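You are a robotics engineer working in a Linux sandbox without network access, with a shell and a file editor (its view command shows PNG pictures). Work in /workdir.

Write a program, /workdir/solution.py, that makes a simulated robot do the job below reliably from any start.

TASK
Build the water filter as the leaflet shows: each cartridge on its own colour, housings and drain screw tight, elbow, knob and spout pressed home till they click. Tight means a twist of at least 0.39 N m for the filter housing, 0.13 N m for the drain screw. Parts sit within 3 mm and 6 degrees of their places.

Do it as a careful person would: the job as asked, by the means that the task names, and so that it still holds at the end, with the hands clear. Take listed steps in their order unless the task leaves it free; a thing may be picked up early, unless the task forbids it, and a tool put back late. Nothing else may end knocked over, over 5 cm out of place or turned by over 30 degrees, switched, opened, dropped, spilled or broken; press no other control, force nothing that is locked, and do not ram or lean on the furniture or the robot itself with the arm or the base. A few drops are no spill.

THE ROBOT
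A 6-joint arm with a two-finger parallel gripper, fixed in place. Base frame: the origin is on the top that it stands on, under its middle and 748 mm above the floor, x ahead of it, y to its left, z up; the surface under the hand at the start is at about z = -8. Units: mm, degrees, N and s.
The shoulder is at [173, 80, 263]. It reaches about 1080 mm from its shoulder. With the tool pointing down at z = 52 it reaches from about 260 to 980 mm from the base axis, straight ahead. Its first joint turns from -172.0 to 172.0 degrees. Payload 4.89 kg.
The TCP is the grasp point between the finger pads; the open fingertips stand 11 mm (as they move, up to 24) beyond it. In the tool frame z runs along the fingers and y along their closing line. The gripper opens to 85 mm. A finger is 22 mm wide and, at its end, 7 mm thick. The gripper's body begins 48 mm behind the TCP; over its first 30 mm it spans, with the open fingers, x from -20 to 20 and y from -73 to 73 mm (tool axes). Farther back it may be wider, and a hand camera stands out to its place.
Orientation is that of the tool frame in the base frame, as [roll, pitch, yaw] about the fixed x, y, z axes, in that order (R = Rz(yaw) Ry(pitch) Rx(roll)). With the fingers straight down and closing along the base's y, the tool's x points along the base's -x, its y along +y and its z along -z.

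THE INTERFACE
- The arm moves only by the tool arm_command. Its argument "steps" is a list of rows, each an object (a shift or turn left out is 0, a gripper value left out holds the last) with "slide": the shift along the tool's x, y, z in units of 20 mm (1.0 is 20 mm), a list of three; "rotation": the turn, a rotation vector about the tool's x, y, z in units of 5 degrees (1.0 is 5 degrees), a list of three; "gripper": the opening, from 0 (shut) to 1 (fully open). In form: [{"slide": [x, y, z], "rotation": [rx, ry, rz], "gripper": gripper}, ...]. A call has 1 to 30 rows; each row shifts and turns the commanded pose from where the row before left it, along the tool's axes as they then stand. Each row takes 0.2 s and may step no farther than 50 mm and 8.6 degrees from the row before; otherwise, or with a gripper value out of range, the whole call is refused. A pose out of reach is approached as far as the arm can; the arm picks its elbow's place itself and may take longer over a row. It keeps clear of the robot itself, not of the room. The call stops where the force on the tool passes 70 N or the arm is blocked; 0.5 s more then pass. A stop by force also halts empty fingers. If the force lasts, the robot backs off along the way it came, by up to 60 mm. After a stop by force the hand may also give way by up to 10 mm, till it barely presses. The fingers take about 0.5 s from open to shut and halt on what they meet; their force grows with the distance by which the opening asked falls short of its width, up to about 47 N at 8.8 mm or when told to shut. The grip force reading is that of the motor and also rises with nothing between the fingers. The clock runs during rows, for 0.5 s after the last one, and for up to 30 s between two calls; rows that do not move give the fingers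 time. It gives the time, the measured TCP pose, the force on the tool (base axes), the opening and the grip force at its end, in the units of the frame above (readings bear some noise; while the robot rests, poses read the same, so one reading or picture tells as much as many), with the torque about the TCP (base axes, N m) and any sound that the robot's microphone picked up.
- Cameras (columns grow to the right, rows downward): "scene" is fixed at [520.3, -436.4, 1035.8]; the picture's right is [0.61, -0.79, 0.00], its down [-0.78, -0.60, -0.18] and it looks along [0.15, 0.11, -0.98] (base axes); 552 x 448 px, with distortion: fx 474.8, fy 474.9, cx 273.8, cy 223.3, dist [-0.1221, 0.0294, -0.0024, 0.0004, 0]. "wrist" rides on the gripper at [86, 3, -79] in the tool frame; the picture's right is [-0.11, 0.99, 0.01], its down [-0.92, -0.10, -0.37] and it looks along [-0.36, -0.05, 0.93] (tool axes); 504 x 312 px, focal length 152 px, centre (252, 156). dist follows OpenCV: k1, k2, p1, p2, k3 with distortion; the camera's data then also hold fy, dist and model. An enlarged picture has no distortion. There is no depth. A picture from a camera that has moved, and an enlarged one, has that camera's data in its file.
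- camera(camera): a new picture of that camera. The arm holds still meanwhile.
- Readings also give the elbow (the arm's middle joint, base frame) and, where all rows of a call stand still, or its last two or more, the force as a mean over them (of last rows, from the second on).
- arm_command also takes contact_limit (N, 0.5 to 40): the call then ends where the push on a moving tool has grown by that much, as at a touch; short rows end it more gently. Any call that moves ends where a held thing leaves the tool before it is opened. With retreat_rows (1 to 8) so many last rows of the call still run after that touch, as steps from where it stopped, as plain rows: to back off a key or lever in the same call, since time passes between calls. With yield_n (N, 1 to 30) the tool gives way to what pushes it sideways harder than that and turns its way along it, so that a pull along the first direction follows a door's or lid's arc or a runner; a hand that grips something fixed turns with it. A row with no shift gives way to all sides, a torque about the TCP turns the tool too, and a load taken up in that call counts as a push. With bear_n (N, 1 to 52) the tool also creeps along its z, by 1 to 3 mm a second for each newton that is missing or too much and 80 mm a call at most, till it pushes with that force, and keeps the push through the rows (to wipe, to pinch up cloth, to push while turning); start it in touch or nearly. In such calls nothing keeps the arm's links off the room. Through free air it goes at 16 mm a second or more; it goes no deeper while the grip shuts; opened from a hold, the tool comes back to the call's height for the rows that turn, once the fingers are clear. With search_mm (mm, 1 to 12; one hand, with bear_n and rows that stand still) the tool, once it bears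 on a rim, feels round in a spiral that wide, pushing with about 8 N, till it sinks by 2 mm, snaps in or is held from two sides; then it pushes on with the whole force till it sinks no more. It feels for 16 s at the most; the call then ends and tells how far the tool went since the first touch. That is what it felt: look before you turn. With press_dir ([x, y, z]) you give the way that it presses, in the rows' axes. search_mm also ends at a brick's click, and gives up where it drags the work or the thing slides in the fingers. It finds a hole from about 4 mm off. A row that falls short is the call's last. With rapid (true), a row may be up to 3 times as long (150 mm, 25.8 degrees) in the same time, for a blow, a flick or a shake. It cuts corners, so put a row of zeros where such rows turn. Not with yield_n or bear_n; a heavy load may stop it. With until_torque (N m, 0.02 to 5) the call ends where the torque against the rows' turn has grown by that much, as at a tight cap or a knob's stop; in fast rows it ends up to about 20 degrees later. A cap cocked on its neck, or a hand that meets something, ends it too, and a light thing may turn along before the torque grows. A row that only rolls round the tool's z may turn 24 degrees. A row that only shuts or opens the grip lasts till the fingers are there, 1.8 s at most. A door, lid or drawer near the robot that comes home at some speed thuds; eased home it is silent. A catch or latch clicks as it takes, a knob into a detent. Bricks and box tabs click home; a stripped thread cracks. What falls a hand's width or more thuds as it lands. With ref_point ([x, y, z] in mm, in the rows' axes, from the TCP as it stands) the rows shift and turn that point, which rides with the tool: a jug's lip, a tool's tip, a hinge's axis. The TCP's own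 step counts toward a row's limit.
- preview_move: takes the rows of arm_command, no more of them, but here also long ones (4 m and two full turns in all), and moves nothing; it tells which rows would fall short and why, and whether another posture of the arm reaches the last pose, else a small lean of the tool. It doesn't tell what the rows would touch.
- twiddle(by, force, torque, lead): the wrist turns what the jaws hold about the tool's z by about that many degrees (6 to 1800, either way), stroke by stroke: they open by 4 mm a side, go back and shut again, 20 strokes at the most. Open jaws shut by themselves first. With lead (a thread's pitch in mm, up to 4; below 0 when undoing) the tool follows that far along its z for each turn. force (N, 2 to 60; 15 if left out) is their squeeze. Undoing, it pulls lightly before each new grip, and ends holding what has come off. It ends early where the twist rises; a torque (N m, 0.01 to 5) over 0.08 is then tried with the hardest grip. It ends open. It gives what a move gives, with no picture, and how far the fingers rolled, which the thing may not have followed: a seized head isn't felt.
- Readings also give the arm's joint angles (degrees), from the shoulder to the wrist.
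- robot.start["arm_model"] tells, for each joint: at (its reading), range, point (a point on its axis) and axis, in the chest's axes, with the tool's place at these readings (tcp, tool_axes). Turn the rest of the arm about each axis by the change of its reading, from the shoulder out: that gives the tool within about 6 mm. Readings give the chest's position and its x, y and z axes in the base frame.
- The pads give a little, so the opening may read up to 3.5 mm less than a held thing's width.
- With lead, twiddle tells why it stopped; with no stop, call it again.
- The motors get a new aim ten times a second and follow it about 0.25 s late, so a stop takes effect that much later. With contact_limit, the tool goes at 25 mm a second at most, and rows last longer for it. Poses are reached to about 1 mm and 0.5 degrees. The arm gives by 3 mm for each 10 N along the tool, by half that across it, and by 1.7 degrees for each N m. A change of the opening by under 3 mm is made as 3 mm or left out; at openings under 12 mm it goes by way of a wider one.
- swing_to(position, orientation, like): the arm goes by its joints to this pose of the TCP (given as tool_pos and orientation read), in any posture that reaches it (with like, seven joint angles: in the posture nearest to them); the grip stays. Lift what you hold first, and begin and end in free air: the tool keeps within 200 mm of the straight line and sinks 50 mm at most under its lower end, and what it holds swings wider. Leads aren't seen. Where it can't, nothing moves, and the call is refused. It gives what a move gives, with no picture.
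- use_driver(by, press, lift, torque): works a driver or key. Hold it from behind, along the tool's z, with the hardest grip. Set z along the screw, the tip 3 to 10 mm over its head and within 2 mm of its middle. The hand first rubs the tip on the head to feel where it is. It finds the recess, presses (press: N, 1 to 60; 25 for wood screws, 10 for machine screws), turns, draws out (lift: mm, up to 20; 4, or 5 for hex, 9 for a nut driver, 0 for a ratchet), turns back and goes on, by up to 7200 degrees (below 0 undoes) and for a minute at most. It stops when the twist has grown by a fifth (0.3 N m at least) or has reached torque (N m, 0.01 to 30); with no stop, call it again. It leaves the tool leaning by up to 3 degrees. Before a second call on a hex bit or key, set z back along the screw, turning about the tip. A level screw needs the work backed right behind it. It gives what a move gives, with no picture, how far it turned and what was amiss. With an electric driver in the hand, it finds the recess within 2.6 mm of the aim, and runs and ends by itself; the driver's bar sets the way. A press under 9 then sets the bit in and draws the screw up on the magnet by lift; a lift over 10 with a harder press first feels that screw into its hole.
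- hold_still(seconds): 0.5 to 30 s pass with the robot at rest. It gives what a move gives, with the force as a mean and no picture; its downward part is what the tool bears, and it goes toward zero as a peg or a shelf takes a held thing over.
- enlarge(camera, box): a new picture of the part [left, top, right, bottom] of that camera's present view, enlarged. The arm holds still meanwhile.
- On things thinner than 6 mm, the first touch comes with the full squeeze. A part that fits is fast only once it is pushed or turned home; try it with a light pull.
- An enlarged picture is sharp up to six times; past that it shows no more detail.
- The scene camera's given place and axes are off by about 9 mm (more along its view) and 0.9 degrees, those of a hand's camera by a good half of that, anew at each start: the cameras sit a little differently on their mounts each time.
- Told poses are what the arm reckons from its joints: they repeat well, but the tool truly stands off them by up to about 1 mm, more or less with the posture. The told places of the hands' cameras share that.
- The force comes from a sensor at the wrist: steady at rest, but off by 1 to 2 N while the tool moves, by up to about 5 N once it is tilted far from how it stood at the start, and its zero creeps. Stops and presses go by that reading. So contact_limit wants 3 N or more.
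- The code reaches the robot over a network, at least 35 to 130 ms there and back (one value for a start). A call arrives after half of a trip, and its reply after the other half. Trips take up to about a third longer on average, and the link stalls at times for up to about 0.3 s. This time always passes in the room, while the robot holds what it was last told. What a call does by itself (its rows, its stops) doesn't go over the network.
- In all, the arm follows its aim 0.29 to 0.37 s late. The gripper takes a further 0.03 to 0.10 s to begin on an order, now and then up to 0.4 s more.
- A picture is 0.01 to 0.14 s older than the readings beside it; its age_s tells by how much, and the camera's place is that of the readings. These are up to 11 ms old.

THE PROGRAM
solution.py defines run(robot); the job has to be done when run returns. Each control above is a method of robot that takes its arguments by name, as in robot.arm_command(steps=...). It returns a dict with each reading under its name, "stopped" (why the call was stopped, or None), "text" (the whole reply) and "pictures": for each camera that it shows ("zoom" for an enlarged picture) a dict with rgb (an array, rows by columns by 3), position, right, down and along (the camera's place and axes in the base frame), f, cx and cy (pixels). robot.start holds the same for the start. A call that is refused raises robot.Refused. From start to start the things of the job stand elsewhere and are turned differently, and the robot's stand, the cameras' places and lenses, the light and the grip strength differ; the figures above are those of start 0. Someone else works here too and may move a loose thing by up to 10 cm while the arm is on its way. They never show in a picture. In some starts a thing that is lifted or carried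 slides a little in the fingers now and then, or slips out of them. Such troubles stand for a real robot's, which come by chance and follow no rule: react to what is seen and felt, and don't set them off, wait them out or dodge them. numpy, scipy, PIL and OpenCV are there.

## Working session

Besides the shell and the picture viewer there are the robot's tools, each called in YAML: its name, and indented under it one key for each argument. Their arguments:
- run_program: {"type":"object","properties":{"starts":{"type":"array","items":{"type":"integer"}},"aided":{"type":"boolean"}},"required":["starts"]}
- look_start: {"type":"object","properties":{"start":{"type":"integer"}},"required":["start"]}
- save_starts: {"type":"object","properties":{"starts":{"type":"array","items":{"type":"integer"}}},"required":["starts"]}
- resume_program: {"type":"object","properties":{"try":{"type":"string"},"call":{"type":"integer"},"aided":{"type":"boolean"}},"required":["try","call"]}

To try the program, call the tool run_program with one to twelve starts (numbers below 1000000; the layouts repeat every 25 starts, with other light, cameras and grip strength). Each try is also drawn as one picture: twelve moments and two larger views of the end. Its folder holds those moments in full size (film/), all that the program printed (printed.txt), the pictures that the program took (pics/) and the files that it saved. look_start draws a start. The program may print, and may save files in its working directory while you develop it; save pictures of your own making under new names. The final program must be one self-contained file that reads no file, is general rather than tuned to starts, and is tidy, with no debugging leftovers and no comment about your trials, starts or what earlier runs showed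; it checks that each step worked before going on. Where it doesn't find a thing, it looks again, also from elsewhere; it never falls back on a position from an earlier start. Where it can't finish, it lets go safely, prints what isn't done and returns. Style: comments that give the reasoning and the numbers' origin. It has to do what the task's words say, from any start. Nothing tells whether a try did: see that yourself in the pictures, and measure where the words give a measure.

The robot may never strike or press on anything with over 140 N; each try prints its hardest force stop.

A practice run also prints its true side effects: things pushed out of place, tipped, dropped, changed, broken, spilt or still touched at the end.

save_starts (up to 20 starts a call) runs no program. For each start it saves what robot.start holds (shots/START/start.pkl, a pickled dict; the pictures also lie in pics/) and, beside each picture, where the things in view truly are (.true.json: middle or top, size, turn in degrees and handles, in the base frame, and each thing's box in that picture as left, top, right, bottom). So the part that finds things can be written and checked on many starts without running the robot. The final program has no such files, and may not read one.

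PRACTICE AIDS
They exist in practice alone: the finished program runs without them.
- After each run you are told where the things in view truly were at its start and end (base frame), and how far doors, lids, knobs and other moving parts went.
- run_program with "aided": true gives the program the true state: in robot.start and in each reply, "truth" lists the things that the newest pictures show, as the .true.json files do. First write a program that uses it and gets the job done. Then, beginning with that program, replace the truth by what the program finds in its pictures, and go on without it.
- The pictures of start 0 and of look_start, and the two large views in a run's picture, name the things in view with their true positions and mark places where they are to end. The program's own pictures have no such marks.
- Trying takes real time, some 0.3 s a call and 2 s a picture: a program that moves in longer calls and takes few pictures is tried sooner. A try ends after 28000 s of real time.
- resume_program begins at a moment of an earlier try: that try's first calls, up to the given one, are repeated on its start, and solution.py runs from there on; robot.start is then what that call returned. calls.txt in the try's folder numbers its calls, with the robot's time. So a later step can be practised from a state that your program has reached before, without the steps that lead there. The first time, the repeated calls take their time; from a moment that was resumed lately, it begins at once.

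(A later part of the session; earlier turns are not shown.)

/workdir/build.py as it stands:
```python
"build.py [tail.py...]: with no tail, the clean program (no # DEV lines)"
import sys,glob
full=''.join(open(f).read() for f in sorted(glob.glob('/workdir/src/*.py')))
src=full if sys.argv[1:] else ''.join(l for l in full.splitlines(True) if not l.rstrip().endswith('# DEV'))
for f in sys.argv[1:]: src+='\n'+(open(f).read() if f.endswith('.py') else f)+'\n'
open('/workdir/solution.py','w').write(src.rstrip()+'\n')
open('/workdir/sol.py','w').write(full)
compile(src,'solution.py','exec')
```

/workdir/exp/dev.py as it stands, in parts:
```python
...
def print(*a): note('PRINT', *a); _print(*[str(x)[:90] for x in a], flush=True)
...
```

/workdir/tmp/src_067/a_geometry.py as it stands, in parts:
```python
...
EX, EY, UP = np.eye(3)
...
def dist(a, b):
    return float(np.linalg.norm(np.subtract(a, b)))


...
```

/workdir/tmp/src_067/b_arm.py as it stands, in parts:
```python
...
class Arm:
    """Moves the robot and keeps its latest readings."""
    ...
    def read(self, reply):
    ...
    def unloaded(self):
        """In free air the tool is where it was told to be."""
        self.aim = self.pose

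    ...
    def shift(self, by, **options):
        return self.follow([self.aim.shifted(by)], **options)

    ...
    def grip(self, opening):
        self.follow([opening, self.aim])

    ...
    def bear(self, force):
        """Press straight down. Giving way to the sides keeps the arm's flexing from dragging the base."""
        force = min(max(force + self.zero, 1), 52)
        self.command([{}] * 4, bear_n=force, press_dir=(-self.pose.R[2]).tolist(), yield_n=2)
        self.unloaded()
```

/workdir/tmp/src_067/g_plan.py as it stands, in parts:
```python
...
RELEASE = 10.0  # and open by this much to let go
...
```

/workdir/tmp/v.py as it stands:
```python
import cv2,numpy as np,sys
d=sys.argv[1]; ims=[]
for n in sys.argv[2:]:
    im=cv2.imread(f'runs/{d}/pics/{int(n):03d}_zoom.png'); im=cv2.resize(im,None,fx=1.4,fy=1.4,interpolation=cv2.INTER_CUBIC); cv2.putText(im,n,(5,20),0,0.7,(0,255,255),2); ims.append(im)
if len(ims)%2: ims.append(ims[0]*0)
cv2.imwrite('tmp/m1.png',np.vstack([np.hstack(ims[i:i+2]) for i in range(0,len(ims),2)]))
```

run_program:
  starts: [312,313,314,315,316,317]

```text
start 312: the program ran to its end; ended at 1277 s after 1082 calls; force stops 0; side effects: none; picture: runs/067_start312/film.png
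truly, at the start (base frame, mm): filter base middle [664.0, -227.0, 13.0], turned -41.0 degrees; seal ring middle [510.0, -240.0, 6.0], turned -19.0 degrees; core tube middle [814.0, -448.0, 45.0], turned 19.0 degrees; sediment cartridge middle [357.0, -86.0, 34.0], turned -122.0 degrees; seal ring middle [586.0, -301.0, 6.0], turned 154.0 degrees; core tube middle [862.0, -404.0, 45.0], turned -94.0 degrees; carbon cartridge middle [495.0, -147.0, 34.0], turned -46.0 degrees; seal ring middle [648.0, -359.0, 6.0], turned -42.0 degrees; core tube middle [910.0, -359.0, 45.0], turned 135.0 degrees; resin cartridge middle [622.0, -43.0, 34.0], turned -43.0 degrees; filter housing middle [330.0, -339.0, 17.0], turned 88.0 degrees; filter housing middle [420.0, -48.0, 18.0], turned 135.0 degrees; filter housing middle [531.0, 91.0, 18.0], turned -154.0 degrees; inlet elbow middle [741.0, -119.0, -1.0], turned -86.0 degrees; drain screw middle [562.0, -405.0, 3.0], turned 92.0 degrees; flow knob middle [788.0, -160.0, 5.0], turned 153.0 degrees
truly, at the end (base frame, mm): filter base middle [665.0, -226.0, 13.0], turned -42.0 degrees; seal ring middle [623.0, -155.0, 21.0], turned -5.0 degrees; sediment cartridge middle [622.0, -154.0, 73.0], turned -118.0 degrees; seal ring middle [681.0, -208.0, 21.0], turned 168.0 degrees; carbon cartridge middle [682.0, -208.0, 73.0], turned -50.0 degrees; seal ring middle [740.0, -261.0, 21.0], turned -31.0 degrees; resin cartridge middle [740.0, -260.0, 73.0], turned -59.0 degrees; filter housing middle [740.0, -261.0, 81.0], turned -20.0 degrees; filter housing middle [623.0, -155.0, 81.0], turned 74.0 degrees; filter housing middle [681.0, -208.0, 81.0], turned -156.0 degrees; inlet elbow middle [554.0, -182.0, 38.0], turned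 -42.0 degrees; drain screw middle [608.0, -230.0, 32.0], turned 99.0 degrees; flow knob middle [666.0, -283.0, 34.0], turned -132.0 degrees; filter spout middle [700.0, -342.0, 87.0], turned -43.0 degrees; seal rest middle [581.0, -299.0, -3.0], turned -41.0 degrees
seal ring: it has slipped out of the jaws
The water filter is built.

start 313: the program ran to its end; ended at 1502 s after 1213 calls; force stops 0; side effects: none; picture: runs/067_start313/film.png
truly, at the start (base frame, mm): filter base middle [685.0, -89.0, 15.0], turned -28.0 degrees; seal ring middle [527.0, -161.0, 6.0], turned 139.0 degrees; core tube middle [820.0, -383.0, 49.0], turned 150.0 degrees; sediment cartridge middle [487.0, -260.0, 37.0], turned -90.0 degrees; seal ring middle [595.0, -228.0, 6.0], turned 162.0 degrees; core tube middle [857.0, -323.0, 49.0], turned 112.0 degrees; carbon cartridge middle [622.0, 99.0, 37.0], turned -71.0 degrees; seal ring middle [661.0, -291.0, 6.0], turned 131.0 degrees; core tube middle [893.0, -262.0, 49.0], turned -39.0 degrees; resin cartridge middle [692.0, 41.0, 37.0], turned -151.0 degrees; filter housing middle [430.0, 132.0, 20.0], turned 119.0 degrees; filter housing middle [494.0, 28.0, 20.0], turned -164.0 degrees; filter housing middle [431.0, -63.0, 20.0], turned -33.0 degrees; inlet elbow middle [872.0, -396.0, -1.0], turned 16.0 degrees; drain screw middle [608.0, -324.0, 4.0], turned -45.0 degrees; flow knob middle [693.0, -402.0, 6.0], turned -113.0 degrees
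truly, at the end (base frame, mm): filter base middle [680.0, -90.0, 15.0], turned -28.0 degrees; sediment cartridge middle [616.0, -27.0, 80.0], turned -68.0 degrees; seal ring middle [768.0, -106.0, 24.0], turned -168.0 degrees; carbon cartridge middle [692.0, -68.0, 80.0], turned -84.0 degrees; seal ring middle [692.0, -66.0, 24.0], turned 162.0 degrees; resin cartridge middle [768.0, -108.0, 80.0], turned -159.0 degrees; filter housing middle [692.0, -67.0, 89.0], turned -2.0 degrees; filter housing middle [768.0, -107.0, 89.0], turned 58.0 degrees; filter housing middle [616.0, -27.0, 89.0], turned -124.0 degrees; inlet elbow middle [552.0, -74.0, 41.0], turned -28.0 degrees; drain screw middle [621.0, -110.0, 35.0], turned 66.0 degrees; flow knob middle [696.0, -150.0, 37.0], turned -29.0 degrees; filter spout middle [748.0, -204.0, 95.0], turned -27.0 degrees; seal rest middle [593.0, -226.0, -3.0], turned -46.0 degrees
housing: it won't go into its seat
The water filter is built.

start 314: the program ran to its end; ended at 655 s after 629 calls; force stops 0; side effects: none; picture: runs/067_start314/film.png
truly, at the start (base frame, mm): filter base middle [668.0, -235.0, 18.0], turned -36.0 degrees; seal ring middle [535.0, -318.0, 8.0], turned 139.0 degrees; core tube middle [857.0, -510.0, 53.0], turned -8.0 degrees; sediment cartridge middle [715.0, -97.0, 41.0], turned 113.0 degrees; seal ring middle [608.0, -364.0, 8.0], turned -54.0 degrees; core tube middle [919.0, -470.0, 53.0], turned -150.0 degrees; carbon cartridge middle [484.0, -386.0, 41.0], turned -39.0 degrees; seal ring middle [667.0, -414.0, 8.0], turned -43.0 degrees; core tube middle [980.0, -430.0, 53.0], turned 137.0 degrees; resin cartridge middle [473.0, -156.0, 41.0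], turned 29.0 degrees; filter housing middle [331.0, -204.0, 22.0], turned -143.0 degrees; filter housing middle [396.0, -82.0, 23.0], turned 93.0 degrees; filter housing middle [531.0, 39.0, 23.0], turned 55.0 degrees; inlet elbow middle [870.0, -223.0, 1.0], turned -56.0 degrees; drain screw middle [618.0, -457.0, 6.0], turned 151.0 degrees; flow knob middle [712.0, -533.0, 7.0], turned 143.0 degrees
truly, at the end (base frame, mm): filter base middle [667.0, -237.0, 18.0], turned -36.0 degrees; seal ring middle [611.0, -162.0, 27.0], turned 153.0 degrees; sediment cartridge middle [611.0, -163.0, 85.0], turned 103.0 degrees; seal ring middle [755.0, -268.0, 27.0], turned -53.0 degrees; carbon cartridge middle [683.0, -214.0, 85.0], turned -17.0 degrees; seal ring middle [683.0, -215.0, 27.0], turned -34.0 degrees; core tube middle [611.0, -163.0, 80.0], turned 136.0 degrees; resin cartridge middle [757.0, -267.0, 85.0], turned 42.0 degrees; filter housing middle [331.0, -204.0, 22.0], turned -143.0 degrees; filter housing middle [684.0, -216.0, 94.0], turned 60.0 degrees; filter housing middle [756.0, -267.0, 94.0], turned -12.0 degrees; inlet elbow middle [870.0, -223.0, 1.0], turned -56.0 degrees; drain screw middle [618.0, -457.0, 6.0], turned 151.0 degrees; flow knob middle [712.0, -533.0, 7.0], turned 143.0 degrees; filter spout middle [1047.0, -361.0, 73.0], turned 78.0 degrees
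housing: the jaws missed it
housing: the jaws missed it
housing: the jaws missed it
housing: the jaws missed it
housing: the jaws missed it
The work ends here: Trouble("the housing can't be fitted")
Not fitted: spout, housing, housing, knob, drain screw, elbow

start 315: the program ran to its end; ended at 1576 s after 1544 calls; force stops 0; side effects: none; picture: runs/067_start315/film.png
truly, at the start (base frame, mm): filter base middle [635.0, -273.0, 16.0], turned -46.0 degrees; seal ring middle [444.0, -308.0, 6.0], turned 165.0 degrees; core tube middle [710.0, -586.0, 51.0], turned 65.0 degrees; sediment cartridge middle [345.0, -295.0, 39.0], turned 86.0 degrees; seal ring middle [515.0, -376.0, 6.0], turned 134.0 degrees; core tube middle [766.0, -539.0, 51.0], turned 145.0 degrees; carbon cartridge middle [431.0, 78.0, 39.0], turned -84.0 degrees; seal ring middle [582.0, -435.0, 6.0], turned 168.0 degrees; core tube middle [822.0, -493.0, 51.0], turned 105.0 degrees; resin cartridge middle [390.0, -69.0, 39.0], turned 38.0 degrees; filter housing middle [470.0, -123.0, 21.0], turned 179.0 degrees; filter housing middle [293.0, -213.0, 21.0], turned -102.0 degrees; filter housing middle [499.0, -10.0, 21.0], turned 153.0 degrees; inlet elbow middle [606.0, -66.0, 0.0], turned -107.0 degrees; drain screw middle [823.0, -614.0, 2.0], turned 43.0 degrees; flow knob middle [516.0, -512.0, 7.0], turned -69.0 degrees
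truly, at the end (base frame, mm): filter base middle [624.0, -271.0, 16.0], turned -43.0 degrees; seal ring middle [578.0, -191.0, 25.0], turned -177.0 degrees; sediment cartridge middle [577.0, -191.0, 83.0], turned 126.0 degrees; seal ring middle [642.0, -251.0, 25.0], turned 136.0 degrees; carbon cartridge middle [642.0, -251.0, 83.0], turned -96.0 degrees; seal ring middle [707.0, -311.0, 25.0], turned -175.0 degrees; resin cartridge middle [706.0, -311.0, 83.0], turned 42.0 degrees; filter housing middle [642.0, -251.0, 92.0], turned -105.0 degrees; filter housing middle [578.0, -191.0, 92.0], turned -107.0 degrees; filter housing middle [706.0, -311.0, 92.0], turned -168.0 degrees; inlet elbow middle [501.0, -220.0, 43.0], turned -45.0 degrees; drain screw middle [560.0, -274.0, 37.0], turned -166.0 degrees; flow knob middle [624.0, -335.0, 39.0], turned 47.0 degrees; filter spout middle [660.0, -402.0, 98.0], turned -42.0 degrees; seal rest middle [516.0, -371.0, -3.0], turned -41.0 degrees
housing: the jaws missed it
housing: it doesn't come up
housing: it doesn't come up
housing: it has shifted
elbow: it doesn't come up
The water filter is built.

start 316: the program ran to its end; ended at 1540 s after 1203 calls; force stops 0; side effects: none; picture: runs/067_start316/film.png
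truly, at the start (base frame, mm): filter base middle [746.0, -240.0, 25.0], turned -47.0 degrees; seal ring middle [556.0, -257.0, 16.0], turned -44.0 degrees; core tube middle [760.0, -579.0, 60.0], turned 31.0 degrees; sediment cartridge middle [384.0, -74.0, 48.0], turned -133.0 degrees; seal ring middle [614.0, -335.0, 16.0], turned -45.0 degrees; core tube middle [816.0, -531.0, 60.0], turned -123.0 degrees; carbon cartridge middle [397.0, -200.0, 48.0], turned 127.0 degrees; seal ring middle [663.0, -420.0, 16.0], turned -42.0 degrees; core tube middle [872.0, -483.0, 60.0], turned -58.0 degrees; resin cartridge middle [470.0, 12.0, 48.0], turned 64.0 degrees; filter housing middle [485.0, -449.0, 29.0], turned 69.0 degrees; filter housing middle [511.0, -110.0, 30.0], turned 19.0 degrees; filter housing middle [615.0, 40.0, 30.0], turned 42.0 degrees; inlet elbow middle [869.0, -561.0, 8.0], turned 57.0 degrees; drain screw middle [778.0, -622.0, 13.0], turned -180.0 degrees; flow knob middle [543.0, -501.0, 15.0], turned -179.0 degrees
truly, at the end (base frame, mm): filter base middle [743.0, -240.0, 25.0], turned -48.0 degrees; seal ring middle [703.0, -155.0, 34.0], turned -14.0 degrees; sediment cartridge middle [702.0, -155.0, 92.0], turned -129.0 degrees; seal ring middle [823.0, -287.0, 34.0], turned -15.0 degrees; carbon cartridge middle [763.0, -222.0, 92.0], turned 148.0 degrees; seal ring middle [762.0, -221.0, 34.0], turned -4.0 degrees; resin cartridge middle [823.0, -287.0, 92.0], turned 57.0 degrees; filter housing middle [823.0, -287.0, 102.0], turned 94.0 degrees; filter housing middle [763.0, -221.0, 102.0], turned 96.0 degrees; filter housing middle [703.0, -155.0, 102.0], turned 93.0 degrees; inlet elbow middle [623.0, -178.0, 52.0], turned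 -46.0 degrees; drain screw middle [678.0, -238.0, 46.0], turned 147.0 degrees; flow knob middle [738.0, -304.0, 48.0], turned -92.0 degrees; filter spout middle [769.0, -375.0, 108.0], turned -48.0 degrees
The water filter is built.

start 317: the program ran to its end; ended at 670 s after 612 calls; force stops 0; side effects: none; picture: runs/067_start317/film.png
truly, at the start (base frame, mm): filter base middle [597.0, -259.0, 16.0], turned 134.0 degrees; seal ring middle [468.0, -312.0, 9.0], turned -49.0 degrees; core tube middle [626.0, -621.0, 47.0], turned 146.0 degrees; sediment cartridge middle [535.0, -45.0, 37.0], turned 117.0 degrees; seal ring middle [490.0, -397.0, 9.0], turned 115.0 degrees; core tube middle [680.0, -586.0, 47.0], turned 54.0 degrees; carbon cartridge middle [611.0, -85.0, 37.0], turned -8.0 degrees; seal ring middle [524.0, -480.0, 9.0], turned -68.0 degrees; core tube middle [735.0, -551.0, 47.0], turned -13.0 degrees; resin cartridge middle [418.0, -77.0, 37.0], turned 48.0 degrees; filter housing middle [386.0, -191.0, 51.0], turned 122.0 degrees; filter housing middle [264.0, -342.0, 20.0], turned 87.0 degrees; filter housing middle [466.0, 67.0, 20.0], turned -67.0 degrees; inlet elbow middle [795.0, -268.0, 1.0], turned 87.0 degrees; drain screw middle [760.0, -636.0, 6.0], turned -76.0 degrees; flow knob middle [789.0, -597.0, 8.0], turned 122.0 degrees
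truly, at the end (base frame, mm): filter base middle [598.0, -258.0, 16.0], turned 134.0 degrees; seal ring middle [526.0, -218.0, 24.0], turned -35.0 degrees; core tube middle [623.0, -762.0, 0.0], turned 102.0 degrees; sediment cartridge middle [535.0, -45.0, 37.0], turned 117.0 degrees; seal ring middle [636.0, -331.0, 24.0], turned 144.0 degrees; core tube middle [681.0, -586.0, 47.0], turned 54.0 degrees; carbon cartridge middle [611.0, -85.0, 37.0], turned -8.0 degrees; seal ring middle [580.0, -275.0, 24.0], turned -48.0 degrees; core tube middle [635.0, -331.0, 71.0], turned -45.0 degrees; resin cartridge middle [418.0, -77.0, 37.0], turned 48.0 degrees; filter housing middle [386.0, -191.0, 51.0], turned 122.0 degrees; filter housing middle [264.0, -342.0, 20.0], turned 87.0 degrees; filter housing middle [466.0, 67.0, 20.0], turned -67.0 degrees; inlet elbow middle [795.0, -268.0, 1.0], turned 87.0 degrees; drain screw middle [760.0, -636.0, 6.0], turned -76.0 degrees; flow knob middle [789.0, -597.0, 8.0], turned 122.0 degrees
core tube: it has slipped out of the jaws
core tube: it has slipped out of the jaws
core tube: stopped in row 2: the force on the tool changed by as much as was asked; the commanded pose now lies on the row's line, as far along as the tool got
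core tube: stopped in row 2: the force on the tool changed by as much as was asked; the commanded pose now lies on the row's line, as far along as the tool got
core tube: stopped in row 2: the force on the tool changed by as much as was asked; the commanded pose now lies on the row's line, as far along as the tool got
core tube: stopped in row 2: the force on the tool changed by as much as was asked; the commanded pose now lies on the row's line, as far along as the tool got
core tube: stopped in row 2: the force on the tool changed by as much as was asked; the commanded pose now lies on the row's line, as far along as the tool got
The work ends here: Trouble("the core tube can't be fitted")
Not fitted: core tube, core tube, spout, orange cartridge, black cartridge, white cartridge, housing, housing, housing, knob, drain screw, elbow
```

```bash
cd /workdir; tail -75 runs/067_start314/calls.txt | cut -c1-220
```

```text
555 564.7 s arm_command
556 564.8 s preview_move
557 564.9 s preview_move
558 571.6 s arm_command
559 572.8 s arm_command
560 572.9 s enlarge
561 573.0 s enlarge
562 573.1 s enlarge
563 573.5 s enlarge
564 574.5 s arm_command
565 575.5 s arm_command
566 576.4 s arm_command
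567 578.1 s arm_command
568 582.1 s arm_command
569 583.8 s arm_command
570 585.3 s arm_command
571 586.9 s arm_command
572 588.2 s arm_command
573 590.4 s arm_command
574 590.5 s enlarge
575 590.7 s preview_move
576 590.8 s preview_move
577 594.9 s arm_command
578 595.0 s enlarge
579 596.4 s arm_command
580 598.2 s arm_command
581 599.6 s arm_command
582 600.9 s arm_command
583 602.1 s arm_command
584 603.4 s arm_command
585 605.2 s arm_command
586 605.3 s enlarge
587 605.5 s preview_move
588 606.8 s arm_command
589 606.9 s enlarge
590 608.3 s arm_command
591 610.1 s arm_command
592 611.5 s arm_command
593 612.8 s arm_command
594 614.0 s arm_command
595 615.3 s arm_command
596 617.1 s arm_command
597 617.2 s enlarge
598 617.4 s preview_move
599 618.7 s arm_command
600 618.8 s enlarge
601 620.2 s arm_command
602 622.0 s arm_command
603 623.4 s arm_command
604 624.7 s arm_command
605 625.9 s arm_command
606 627.2 s arm_command
607 629.0 s arm_command
608 629.0 s enlarge
609 629.2 s preview_move
610 630.6 s arm_command
611 630.7 s enlarge
612 632.1 s arm_command
613 633.9 s arm_command
614 635.3 s arm_command
615 636.6 s arm_command
616 637.7 s arm_command
617 639.1 s arm_command
618 640.6 s arm_command
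619 640.7 s enlarge
620 640.9 s preview_move
621 642.2 s arm_command
622 642.3 s enlarge
623 643.7 s arm_command
624 645.5 s arm_command
625 646.9 s arm_command
626 648.2 s arm_command
627 648.4 s preview_move
628 648.5 s preview_move
629 655.0 s arm_command
```

View /workdir/runs/067_start314/film.png

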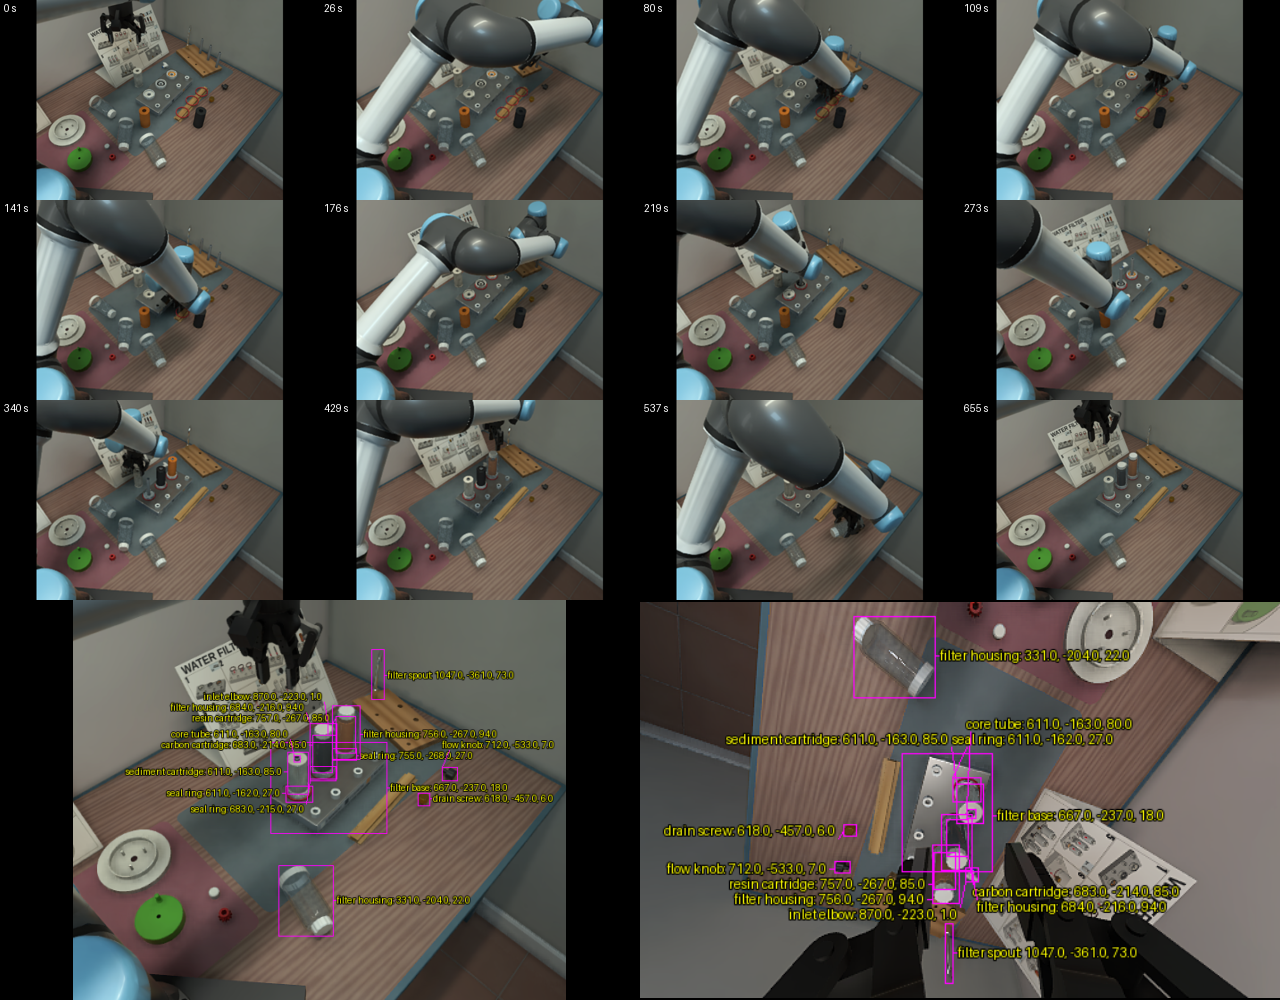

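View /workdir/runs/067_start317/film.png

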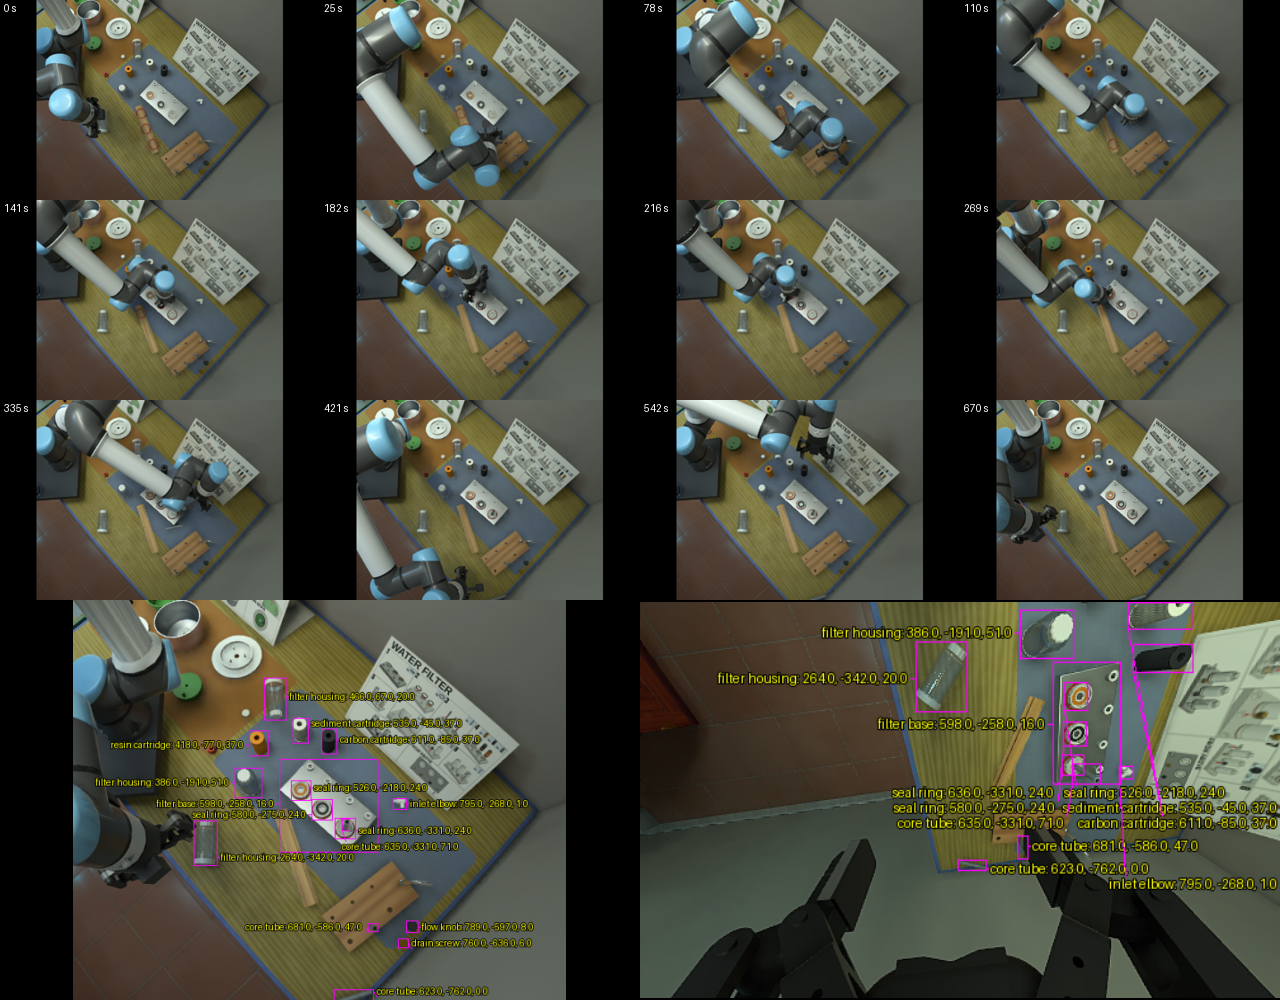

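```bash
cd /workdir && cat exp/v.py; python3 exp/v.py 067_start314 560 561 562 563 574 578 586 589; sed -n 505,556p runs/067_start314/calls.txt | tr '\n' ';'
```

```text
"v.py run call call ... -> tmp/m1.png with the zoom pictures taken at these calls"
import cv2,numpy as np,sys,glob
def bycall(d):
    F=sorted(glob.glob(f'/workdir/runs/{d}/pics/*_zoom.png'),key=lambda f:int(f.split('/')[-1].split('_')[0]))
    C=[int(l.split()[0]) for l in open(f'/workdir/runs/{d}/calls.txt') if 'enlarge' in l]
    return dict(zip(C,F))
if __name__=='__main__':
    M=bycall(sys.argv[1]); ims=[]
    for n in sys.argv[2:]:
        n=min(M,key=lambda c:abs(c-int(n))); im=cv2.imread(M[n]); cv2.putText(im,str(n),(5,20),0,0.6,(0,255,255),2); ims.append(im)
    k=2 if len(ims)<5 else 3
    while len(ims)%k: ims.append(ims[0]*0)
    cv2.imwrite('tmp/m1.png',np.vstack([np.hstack(ims[i:i+k]) for i in range(0,len(ims),k)]))
505 511.2 s preview_move;506 511.3 s preview_move;507 511.4 s preview_move;508 512.1 s preview_move;509 512.2 s preview_move;510 513.4 s preview_move;511 513.5 s preview_move;512 513.6 s preview_move;513 513.7 s preview_move;514 515.3 s preview_move;515 515.4 s preview_move;516 515.5 s preview_move;517 515.6 s preview_move;518 516.4 s preview_move;519 521.9 s arm_command;520 522.0 s enlarge;521 523.4 s arm_command;522 527.5 s arm_command;523 528.8 s arm_command;524 530.4 s arm_command;525 530.5 s enlarge;526 532.1 s arm_command;527 532.2 s preview_move;528 537.3 s arm_command;529 537.4 s enlarge;530 537.8 s enlarge;531 541.0 s arm_command;532 542.4 s arm_command;533 544.7 s arm_command;534 544.9 s preview_move;535 546.4 s arm_command;536 546.5 s enlarge;537 546.6 s enlarge;538 546.8 s preview_move;539 548.9 s arm_command;540 549.0 s enlarge;541 549.1 s enlarge;542 549.3 s preview_move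;543 549.4 s preview_move;544 549.5 s preview_move;545 549.8 s preview_move;546 550.3 s preview_move;547 550.4 s preview_move;548 554.0 s arm_command;549 554.0 s enlarge;550 555.5 s arm_command;551 559.7 s arm_command;552 561.0 s arm_command;553 563.0 s arm_command;554 563.1 s enlarge;555 564.7 s arm_command;556 564.8 s preview_move;
```

View /workdir/tmp/m1.png

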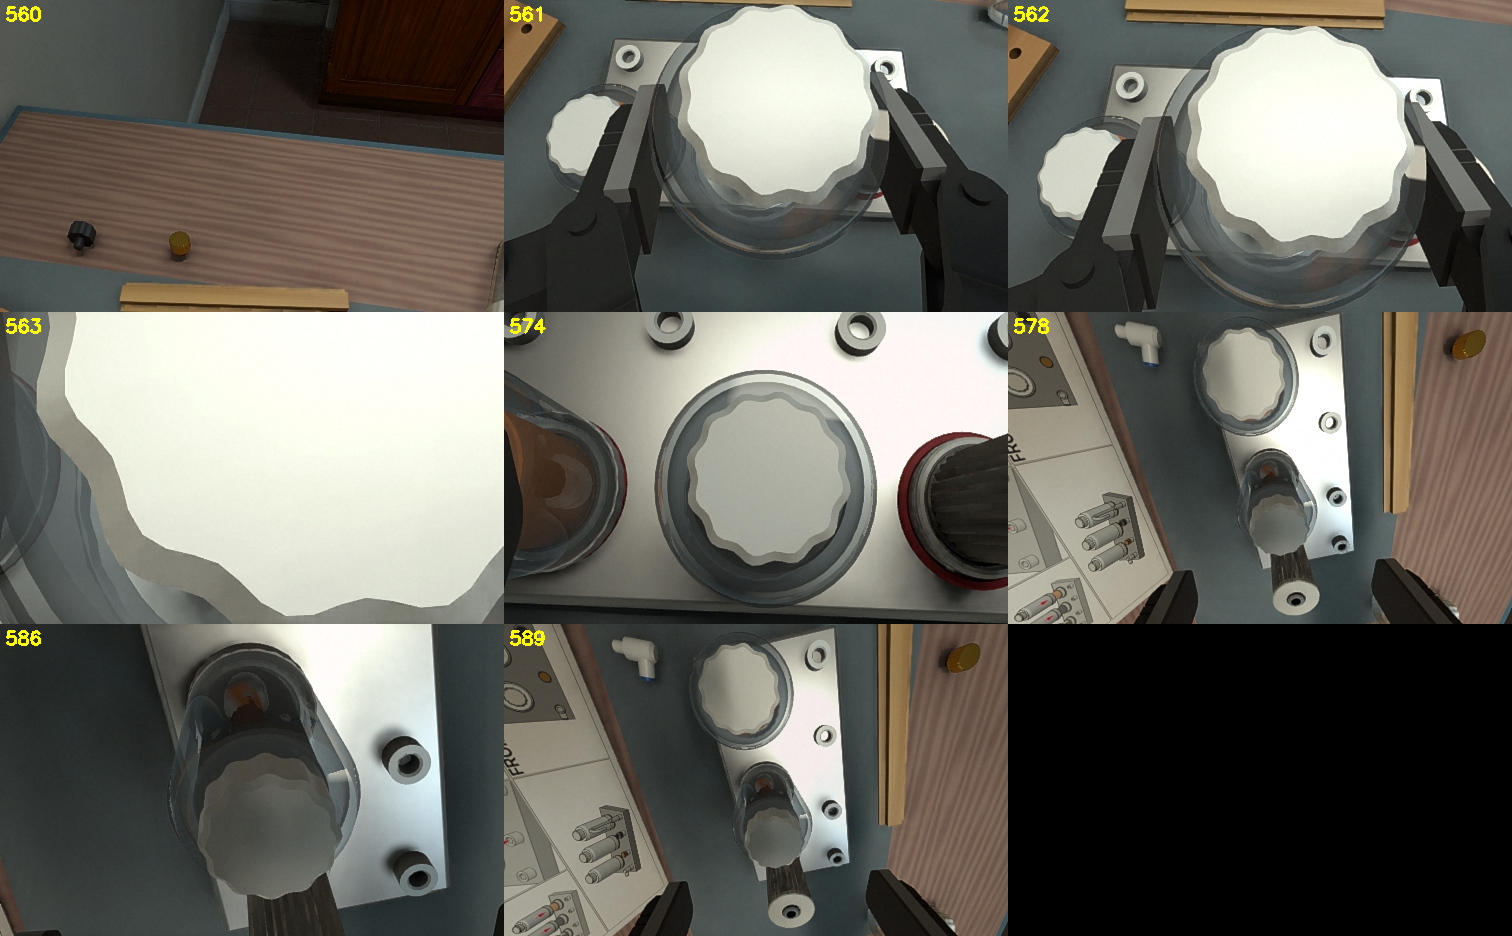

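```bash
cd /workdir && python3 build.py exp/dev.py; cat runs/067_start315/printed.txt; grep -n "def look" -A28 src/d_vision.py
```

```text
housing: the jaws missed it
housing: it doesn't come up
housing: it doesn't come up
housing: it has shifted
elbow: it doesn't come up
The water filter is built.
161:    def look(self, points, margin=10.0, pixel_size=0.45):
162-        """A picture of the points and so much round them, in which a pixel spans no more than that."""
163-        local = (self.arm.pose @ self.lens).local(points)
164-        scale = self.picture['f'] / np.maximum(local[:, 2:], 20)
165-        middle = self.picture['cx'], self.picture['cy']
166-        low = np.clip(middle + ((local[:, :2] - margin) * scale).min(axis=0), 0, self.frame - 1)
167-        high = np.clip(middle + ((local[:, :2] + margin) * scale).max(axis=0), low + 1, self.frame)
168-        # Past six times an enlargement shows nothing more.
169-        zoom = max(min(self.frame / (high - low)), round(1 / (pixel_size * np.median(scale))))
170-        return self.tiles(low, high, min(zoom, 6))
171-
172-
173-def emphasis(along):
174-    """Each outline point's direction as a number, and its weight.
175-
176-    Rare directions count for more: straight lines are everywhere, and it is ends and bends that tell a part.
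177-    """
178-    numbers = np.round(np.arctan2(along[:, 1], along[:, 0]) / np.pi * DIRECTIONS).astype(int) % DIRECTIONS
179-    weights = np.bincount(numbers)[numbers] ** -0.5
180-    return numbers, weights * len(weights) / max(weights.sum(), 1e-9)
181-
182-
183-class Edges:
184-    """The edges that a picture shows within reach (in mm) of a part's outline."""
185-
186-    def __init__(self, shot, shape, pose, reach, solids=()):
187-        self.shot, self.size = shot, shot.pixel_size(pose @ shape.middle)
188-        spacing = max(2.5 * self.size, 1.0)
189-        points, along = shot.outline(shape, pose, spacing, solids)
```

run_program:
  starts: [314,315,317]
  aided: true

```text
start 314: the program ran to its end; ended at 1393 s after 1068 calls; force stops 0; side effects: none; picture: runs/068_start314/film.png
truly, at the start (base frame, mm): filter base middle [668.0, -235.0, 18.0], turned -36.0 degrees; seal ring middle [535.0, -318.0, 8.0], turned 139.0 degrees; core tube middle [857.0, -510.0, 53.0], turned -8.0 degrees; sediment cartridge middle [715.0, -97.0, 41.0], turned 113.0 degrees; seal ring middle [608.0, -364.0, 8.0], turned -54.0 degrees; core tube middle [919.0, -470.0, 53.0], turned -150.0 degrees; carbon cartridge middle [484.0, -386.0, 41.0], turned -39.0 degrees; seal ring middle [667.0, -414.0, 8.0], turned -43.0 degrees; core tube middle [980.0, -430.0, 53.0], turned 137.0 degrees; resin cartridge middle [473.0, -156.0, 41.0], turned 29.0 degrees; filter housing middle [331.0, -204.0, 22.0], turned -143.0 degrees; filter housing middle [396.0, -82.0, 23.0], turned 93.0 degrees; filter housing middle [531.0, 39.0, 23.0], turned 55.0 degrees; inlet elbow middle [870.0, -223.0, 1.0], turned -56.0 degrees; drain screw middle [618.0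, -457.0, 6.0], turned 151.0 degrees; flow knob middle [712.0, -533.0, 7.0], turned 143.0 degrees
truly, at the end (base frame, mm): filter base middle [666.0, -236.0, 18.0], turned -37.0 degrees; seal ring middle [682.0, -214.0, 27.0], turned 145.0 degrees; sediment cartridge middle [610.0, -161.0, 85.0], turned 108.0 degrees; seal ring middle [753.0, -267.0, 27.0], turned -55.0 degrees; carbon cartridge middle [683.0, -214.0, 85.0], turned -8.0 degrees; seal ring middle [611.0, -160.0, 27.0], turned -31.0 degrees; resin cartridge middle [753.0, -267.0, 85.0], turned 33.0 degrees; filter housing middle [611.0, -161.0, 94.0], turned -27.0 degrees; filter housing middle [682.0, -214.0, 94.0], turned -118.0 degrees; filter housing middle [754.0, -267.0, 94.0], turned -13.0 degrees; inlet elbow middle [537.0, -199.0, 45.0], turned -34.0 degrees; drain screw middle [602.0, -247.0, 39.0], turned 111.0 degrees; flow knob middle [674.0, -300.0, 41.0], turned -82.0 degrees; filter spout middle [718.0, -363.0, 100.0], turned -36.0 degrees
The water filter is built.

start 315: the program ran to its end; ended at 1337 s after 1258 calls; force stops 1, the hardest at 70 N; side effects: none; picture: runs/068_start315/film.png
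truly, at the start (base frame, mm): filter base middle [635.0, -273.0, 16.0], turned -46.0 degrees; seal ring middle [444.0, -308.0, 6.0], turned 165.0 degrees; core tube middle [710.0, -586.0, 51.0], turned 65.0 degrees; sediment cartridge middle [345.0, -295.0, 39.0], turned 86.0 degrees; seal ring middle [515.0, -376.0, 6.0], turned 134.0 degrees; core tube middle [766.0, -539.0, 51.0], turned 145.0 degrees; carbon cartridge middle [431.0, 78.0, 39.0], turned -84.0 degrees; seal ring middle [582.0, -435.0, 6.0], turned 168.0 degrees; core tube middle [822.0, -493.0, 51.0], turned 105.0 degrees; resin cartridge middle [390.0, -69.0, 39.0], turned 38.0 degrees; filter housing middle [470.0, -123.0, 21.0], turned 179.0 degrees; filter housing middle [293.0, -213.0, 21.0], turned -102.0 degrees; filter housing middle [499.0, -10.0, 21.0], turned 153.0 degrees; inlet elbow middle [606.0, -66.0, 0.0], turned -107.0 degrees; drain screw middle [823.0, -614.0, 2.0], turned 43.0 degrees; flow knob middle [516.0, -512.0, 7.0], turned -69.0 degrees
truly, at the end (base frame, mm): filter base middle [631.0, -271.0, 16.0], turned -46.0 degrees; seal ring middle [590.0, -188.0, 25.0], turned -180.0 degrees; sediment cartridge middle [589.0, -189.0, 83.0], turned 124.0 degrees; seal ring middle [711.0, -316.0, 25.0], turned 134.0 degrees; carbon cartridge middle [650.0, -252.0, 83.0], turned -107.0 degrees; seal ring middle [651.0, -252.0, 25.0], turned 152.0 degrees; resin cartridge middle [712.0, -316.0, 83.0], turned 30.0 degrees; filter housing middle [650.0, -252.0, 92.0], turned -109.0 degrees; filter housing middle [589.0, -189.0, 92.0], turned -108.0 degrees; filter housing middle [712.0, -316.0, 92.0], turned -5.0 degrees; inlet elbow middle [511.0, -214.0, 43.0], turned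 -46.0 degrees; drain screw middle [567.0, -272.0, 37.0], turned 163.0 degrees; flow knob middle [628.0, -335.0, 39.0], turned 42.0 degrees; filter spout middle [661.0, -404.0, 98.0], turned -46.0 degrees; seal rest middle [516.0, -371.0, -3.0], turned -41.0 degrees
The water filter is built.

start 317: the program ran to its end; ended at 1904 s after 1681 calls; force stops 0; side effects: none; picture: runs/068_start317/film.png
truly, at the start (base frame, mm): filter base middle [597.0, -259.0, 16.0], turned 134.0 degrees; seal ring middle [468.0, -312.0, 9.0], turned -49.0 degrees; core tube middle [626.0, -621.0, 47.0], turned 146.0 degrees; sediment cartridge middle [535.0, -45.0, 37.0], turned 117.0 degrees; seal ring middle [490.0, -397.0, 9.0], turned 115.0 degrees; core tube middle [680.0, -586.0, 47.0], turned 54.0 degrees; carbon cartridge middle [611.0, -85.0, 37.0], turned -8.0 degrees; seal ring middle [524.0, -480.0, 9.0], turned -68.0 degrees; core tube middle [735.0, -551.0, 47.0], turned -13.0 degrees; resin cartridge middle [418.0, -77.0, 37.0], turned 48.0 degrees; filter housing middle [386.0, -191.0, 51.0], turned 122.0 degrees; filter housing middle [264.0, -342.0, 20.0], turned 87.0 degrees; filter housing middle [466.0, 67.0, 20.0], turned -67.0 degrees; inlet elbow middle [795.0, -268.0, 1.0], turned 87.0 degrees; drain screw middle [760.0, -636.0, 6.0], turned -76.0 degrees; flow knob middle [789.0, -597.0, 8.0], turned 122.0 degrees
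truly, at the end (base frame, mm): filter base middle [600.0, -255.0, 16.0], turned 136.0 degrees; seal ring middle [526.0, -218.0, 24.0], turned -15.0 degrees; sediment cartridge middle [640.0, -327.0, 76.0], turned 98.0 degrees; carbon cartridge middle [583.0, -272.0, 76.0], turned -27.0 degrees; seal ring middle [584.0, -272.0, 24.0], turned -57.0 degrees; resin cartridge middle [527.0, -217.0, 76.0], turned 35.0 degrees; filter housing middle [640.0, -327.0, 84.0], turned 87.0 degrees; filter housing middle [583.0, -272.0, 84.0], turned 163.0 degrees; filter housing middle [526.0, -218.0, 84.0], turned -109.0 degrees; inlet elbow middle [709.0, -301.0, 40.0], turned 136.0 degrees; drain screw middle [658.0, -252.0, 35.0], turned -12.0 degrees; flow knob middle [600.0, -197.0, 37.0], turned 47.0 degrees; filter spout middle [569.0, -137.0, 89.0], turned 135.0 degrees
seal ring: it has slipped out of the jaws
seal ring: it has slipped out of the jaws
housing: it has slipped out of the jaws
The water filter is built.
```

```bash
cd /workdir; cat exp/dev.py | head -70; grep -n "  down\|  over\|in hand\|PART\|gripped" runs/068_start314/notes.txt | sed -n '/housing/,$p' | head -40 | cut -c1-200; grep -n -B3 -A3 "70 N\|passed" runs/068_start315/notes.txt | head -30 | cut -c1-200
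```

```text
import time as _time, traceback as _tb, pickle as _pk, sys as _sys
np.set_printoptions(precision=1, suppress=True, linewidth=200)
_S = dict(t=0.0, truth=[], calls=0)
_N = open('notes.txt', 'w'); _print = print
def note(*a): _print('%.0f #%d' % (_S['t'], _S['calls']), *a, file=_N, flush=True)
def print(*a): note('PRINT', *a); _print(*[str(x)[:90] for x in a], flush=True)
class _Robot:
    def __init__(s, r): s.r, s.start, s.Refused = r, r.start, r.Refused
    def __getattr__(s, name):
        def call(**k):
            r = getattr(s.r, name)(**k); _S['calls'] += 1
            _S['t'] = r.get('time', _S['t'])
            if r.get('truth'): _S['truth'] = r['truth'] + _S['truth'][:30]
            if r.get('heard'): note('    HEARD', r['heard'])
            if r.get('stopped') and not any(w in k for w in ('contact_limit', 'until_torque')): note('    STOP', r['stopped'][:150])
            return r
        return call
_NAMES = {'white cartridge': 'sediment', 'black cartridge': 'carbon', 'orange cartridge': 'resin', 'knob': 'flow knob', 'base': 'filter base'}
def _true(part, pose=None):
    pose = pose or part.pose
    pts = pose @ part.shape.skin; mid = pose @ part.shape.middle
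    T = [t for t in _S['truth'] if _NAMES.get(part.kind.name, part.kind.name) in t['name']]
    if not T: return ''
    t = min(T, key=lambda t: round(dist(t['centre'], mid) / 30))
    return 'TRUE%s tilt %s' % (np.array(t['centre']) - mid, t['tilt'])
def _final(f, robot):
    "judge the end state from the truth (aided only)"
    T = robot.camera(camera='scene').get('truth') or []
    T += robot.camera(camera='wrist').get('truth') or []
    B = [t for t in T if t['name'] == 'filter base']
    for t in T if B else ():
        off = turn(-UP * B[0]['yaw']) @ (np.array(t['centre']) - B[0]['centre']) / f.bench.scale + 21 * UP
        if np.hypot(*off[:2]) < 140: note('FINAL', t['name'], off, 'turn %.0f' % wrap(t['yaw'] - B[0]['yaw']), 'tilt', t.get('tilt'))
_run = run
def run(robot):
    log = []; old = Camera.tiles
    def tiles(s, low, high, zoom):
        _S['truth'] = []; first = _S['calls'] + 1
        sh = old(s, low, high, zoom); sh.number = len(log)
        log.append((sh.image.shape[0] // 312, sh.image.shape[1] // 504, s.arm.pose.p, s.arm.pose.R, s.arm.opening)); return sh
    Camera.tiles = tiles
    me = []; init = Fitter.__init__
    def _init(s, r): init(s, r); me.append(s)
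    Fitter.__init__ = _init
    states = []
    def spy(name):
        f = getattr(Fitter, name)
        def g(s, *a, **k):
            b = s.bench; P = lambda p: p and (p.p, p.R); B = lambda x: x and (x.pose.p, x.pose.R, x.half)
            conv = lambda v: ('part', b.parts.index(v)) if v in b.parts else ('pose', P(v)) if isinstance(v, Pose) else ('shots', [x.number for x in v]) if isinstance(v, list) and v and isinstance(v[0], Shot) else ('v', v if type(v) in (int, float, tuple, str) else None)
            states.append(dict(name=name, call=_S['calls'], shot=len(log), args=[conv(v) for v in a], base=P(b.base), scale=b.scale, table=b.table, white=b.white, walls=[B(x) for x in b.walls], centre=b.centre, rack=B(b.rack), ridge=B(b.ridge[-1] if b.ridge else None), boards=[B(x) for x in b.boards],
                               parts=[(p.kind.name, P(p.pose), p.at, p.facing, p.seated, p.fast) for p in b.parts], tool=P(s.arm.pose), held=b.held and b.parts.index(b.held), hold=P(b.hold), q=s.arm.q, opening=s.arm.opening))
            return f(s, *a, **k)
        setattr(Fitter, name, g)
    for name in ('transfer', 'match', 'sight_hold', 'sight_base', 'install', 'find', 'screw_down', 'press_home'): spy(name)
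    try: _run(_Robot(robot)); _final(me[0], robot)
    except Exception: _tb.print_exc(file=_sys.stdout); raise
    finally:
        s = me[0]; note('END cpu %.0f' % _time.process_time())
        _pk.dump(dict(log=log, states=states, lens=(s.camera.lens.p, s.camera.lens.R), cal=(s.bench.base.p, s.bench.base.R, s.bench.scale, s.camera.correction)), open('log.pkl', 'wb'))
205:386 #432 PART 9 housing 76.0
214:417 #458   gripped 59.5 59.4 [ 0.2 -0.2 -2.2] 87.5
217:427 #465   in hand 0.53 0.56 aside 0.9 [-0.4 -0.3  0.2] [ 0.1  0.1 -0.4] TRUE[0.7 0.2 1. ] tilt 1 TRUE[0.5 0.5 0.8] tilt 1
220:430 #470   over [ -0.1   0.2 100.2] -3.0
221:438 #473   down [ 1.3 -1.1  1.4] [  4.4  -4.3 -16.1] stopped in row 8: the force on the tool 
245:587 #531 PART 10 housing 0.0
252:608 #559   gripped 59.5 59.4 [-1.4  0.1  0.1] 87.3
255:615 #564   in hand 0.44 0.42 aside 2.6 [-0.2 -0.  -0.5] [-0.  -1.7  0.4] TRUE[ 0.5 -2.9  0.2] tilt 90 TRUE[ 0.3 -2.6 -0.2] tilt 90
260:639 #584   gripped 59.5 59.4 [ 0.2 -0.3  1.7] 86.7
263:649 #592   in hand 0.55 0.55 aside 0.6 [-0.2  0.4  0.2] [ 0.   0.  -0.2] TRUE[0.2 0.  0.1] tilt 1 TRUE[ 0.5 -0.1  0.4] tilt 1
266:653 #597   over [ 0.   0.1 99.2] 0.2
267:660 #600   down [-0.4  0.4  1.8] [ 0.8 -3.1 -1. ] stopped in row 7: the force on the tool 
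289:750 #635 PART 11 housing -76.0
296:773 #668   gripped 38.4 39.0 [ 1.7 -0.5 -3.8] 88.6
306:785 #684   in hand 0.33 0.60 aside 6.8 [-1.9 -0.2 -1.3] [-0.  -3.9 -0. ] TRUE[ 3.1 -1.6 -0.4] tilt 2 TRUE[ 2.3 -0.9 -2.5] tilt 2
309:789 #690   over [-0.2  0.1 99.7] -1.7
310:796 #693   down [-0.4  1.4  4.2] [-3.1  2.9 -2.1] stopped in row 7: the force on the tool 
331:890 #727 PART 12 drain screw -38.0
334:910 #735   gripped 24.1 23.3 [-0.4 -0.4 -0.3] 88.6
337:917 #740   in hand 0.69 0.77 aside 0.5 [-0.4  0.1  0.8] [ 0.1 -0.9 -0. ] TRUE[-0.9 -0.4 -0.4] tilt 0 TRUE[-1.3 -0.8  0.4] tilt 0
340:920 #745   over [ 0.6 -0.1  7.3] -1.6
341:922 #746   down [ 0.4  0.2 -0. ] [-0.5  0.1 -0.1] stopped in row 6: the force on the tool 
375:1130 #854 PART 13 elbow -100.0
378:1150 #877   gripped 34.5 33.5 [-1.3  0.8  0. ] 87.6
381:1158 #883   in hand 0.80 0.78 aside 0.2 [ 0.   0.2 -0.1] [-0.2  0.1 -0.2] TRUE[1.8 1.5 0.5] tilt 91 TRUE[1.6 1.4 0.4] tilt 91
386:1184 #901   gripped 34.8 33.5 [ 1.3 -0.9  0.5] 87.6
389:1195 #908   in hand 0.90 0.87 aside 0.2 [ 0.  -0.   0.1] [-0.1 -0.1 -0. ] TRUE[-0.8 -0.5  0.2] tilt 0 TRUE[-0.9 -0.4  0.3] tilt 0
392:1198 #913   over [ 0.5 -0.1 13.3] 0.2
393:1200 #914   down [ 0.4 -0.1  7.6] [ 2.  -1.5 -0.1] stopped in row 6: the force on the tool 
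395:1204 #917   down [ 0.5 -0.3  0.6] [ 1.3 -0.6 -0.7] False
405:1226 #943   gripped 17.9 19.0 [ 0.6 -0.4 -1. ] 89.0
408:1233 #949   in hand 0.65 0.74 aside 0.9 [-0.  -0.4 -0. ] [ 0.1 -1.8 -1.2] TRUE[-1.7  0.5 -0.2] tilt 1 TRUE[-1.4  0.8 -0.2] tilt 1
411:1236 #954   over [ 0.4  0.5 13.1] 0.4
412:1239 #955   down [0.1 0.4 1.3] [ 0.5 -1.  -0.2] False
426:1263 #974 PART 14 knob 38.0
429:1282 #983   gripped 28.3 29.0 [ 0.8  0.  -2.5] 88.1
432:1293 #989   in hand 0.49 0.58 aside 0.8 [-0.1 -0.2  0.3] [ 0.1  2.4 -0.5] TRUE[ 0.5 -0.1 -0.2] tilt 0 TRUE[ 0.2  0.1 -0.1] tilt 0
435:1296 #994   over [-0.   0.4 12.7] -3.0
436:1298 #995   down [-0.1  0.1  7. ] [ 1.4 -0.6 -3.2] stopped in row 6: the force on the tool 
438:1301 #998   down [-0.1  0.2  1. ] [ 1.8 -0.7 -3.3] False
```

```bash
cd /workdir && grep -n "STOP" -B4 -A3 runs/068_start315/notes.txt | cut -c1-220 | head -30; cat > exp/p69.py <<'EOF'
np.set_printoptions(precision=2, suppress=True, linewidth=200)
def run(robot):
    class K: pass
    arm = Arm.__new__(Arm); arm.robot = robot; arm.heard, arm.zero, arm.zero_torque = '', 0.0, np.zeros(3)
    arm.read(robot.start); arm.aim = arm.pose
    def show(tag):
        T = robot.camera(camera='scene').get('truth') or []
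        T += robot.camera(camera='wrist').get('truth') or []
        H = [t for t in T if t['name'] == 'filter housing' and dist(t['centre'][:2], (684, -216)) < 25][:1]
        B = [t for t in T if t['name'] == 'filter base'][:1]
        print(tag, arm.pose.p, arm.force, arm.torque, arm.opening, [(t['centre'], t['tilt'], t['yaw']) for t in H + B], arm.heard)
    print(arm.pose.z, robot.start['text'][:200])
    show('caught')
    arm.bear(7); show('bear 7')
    arm.bear(1); show('bear 1')
    arm.grip(arm.opening + RELEASE); show('open')
    arm.unloaded(); arm.shift(60 * UP); show('up')
EOF
python3 build.py exp/p69.py
```

```text
(no output)
```

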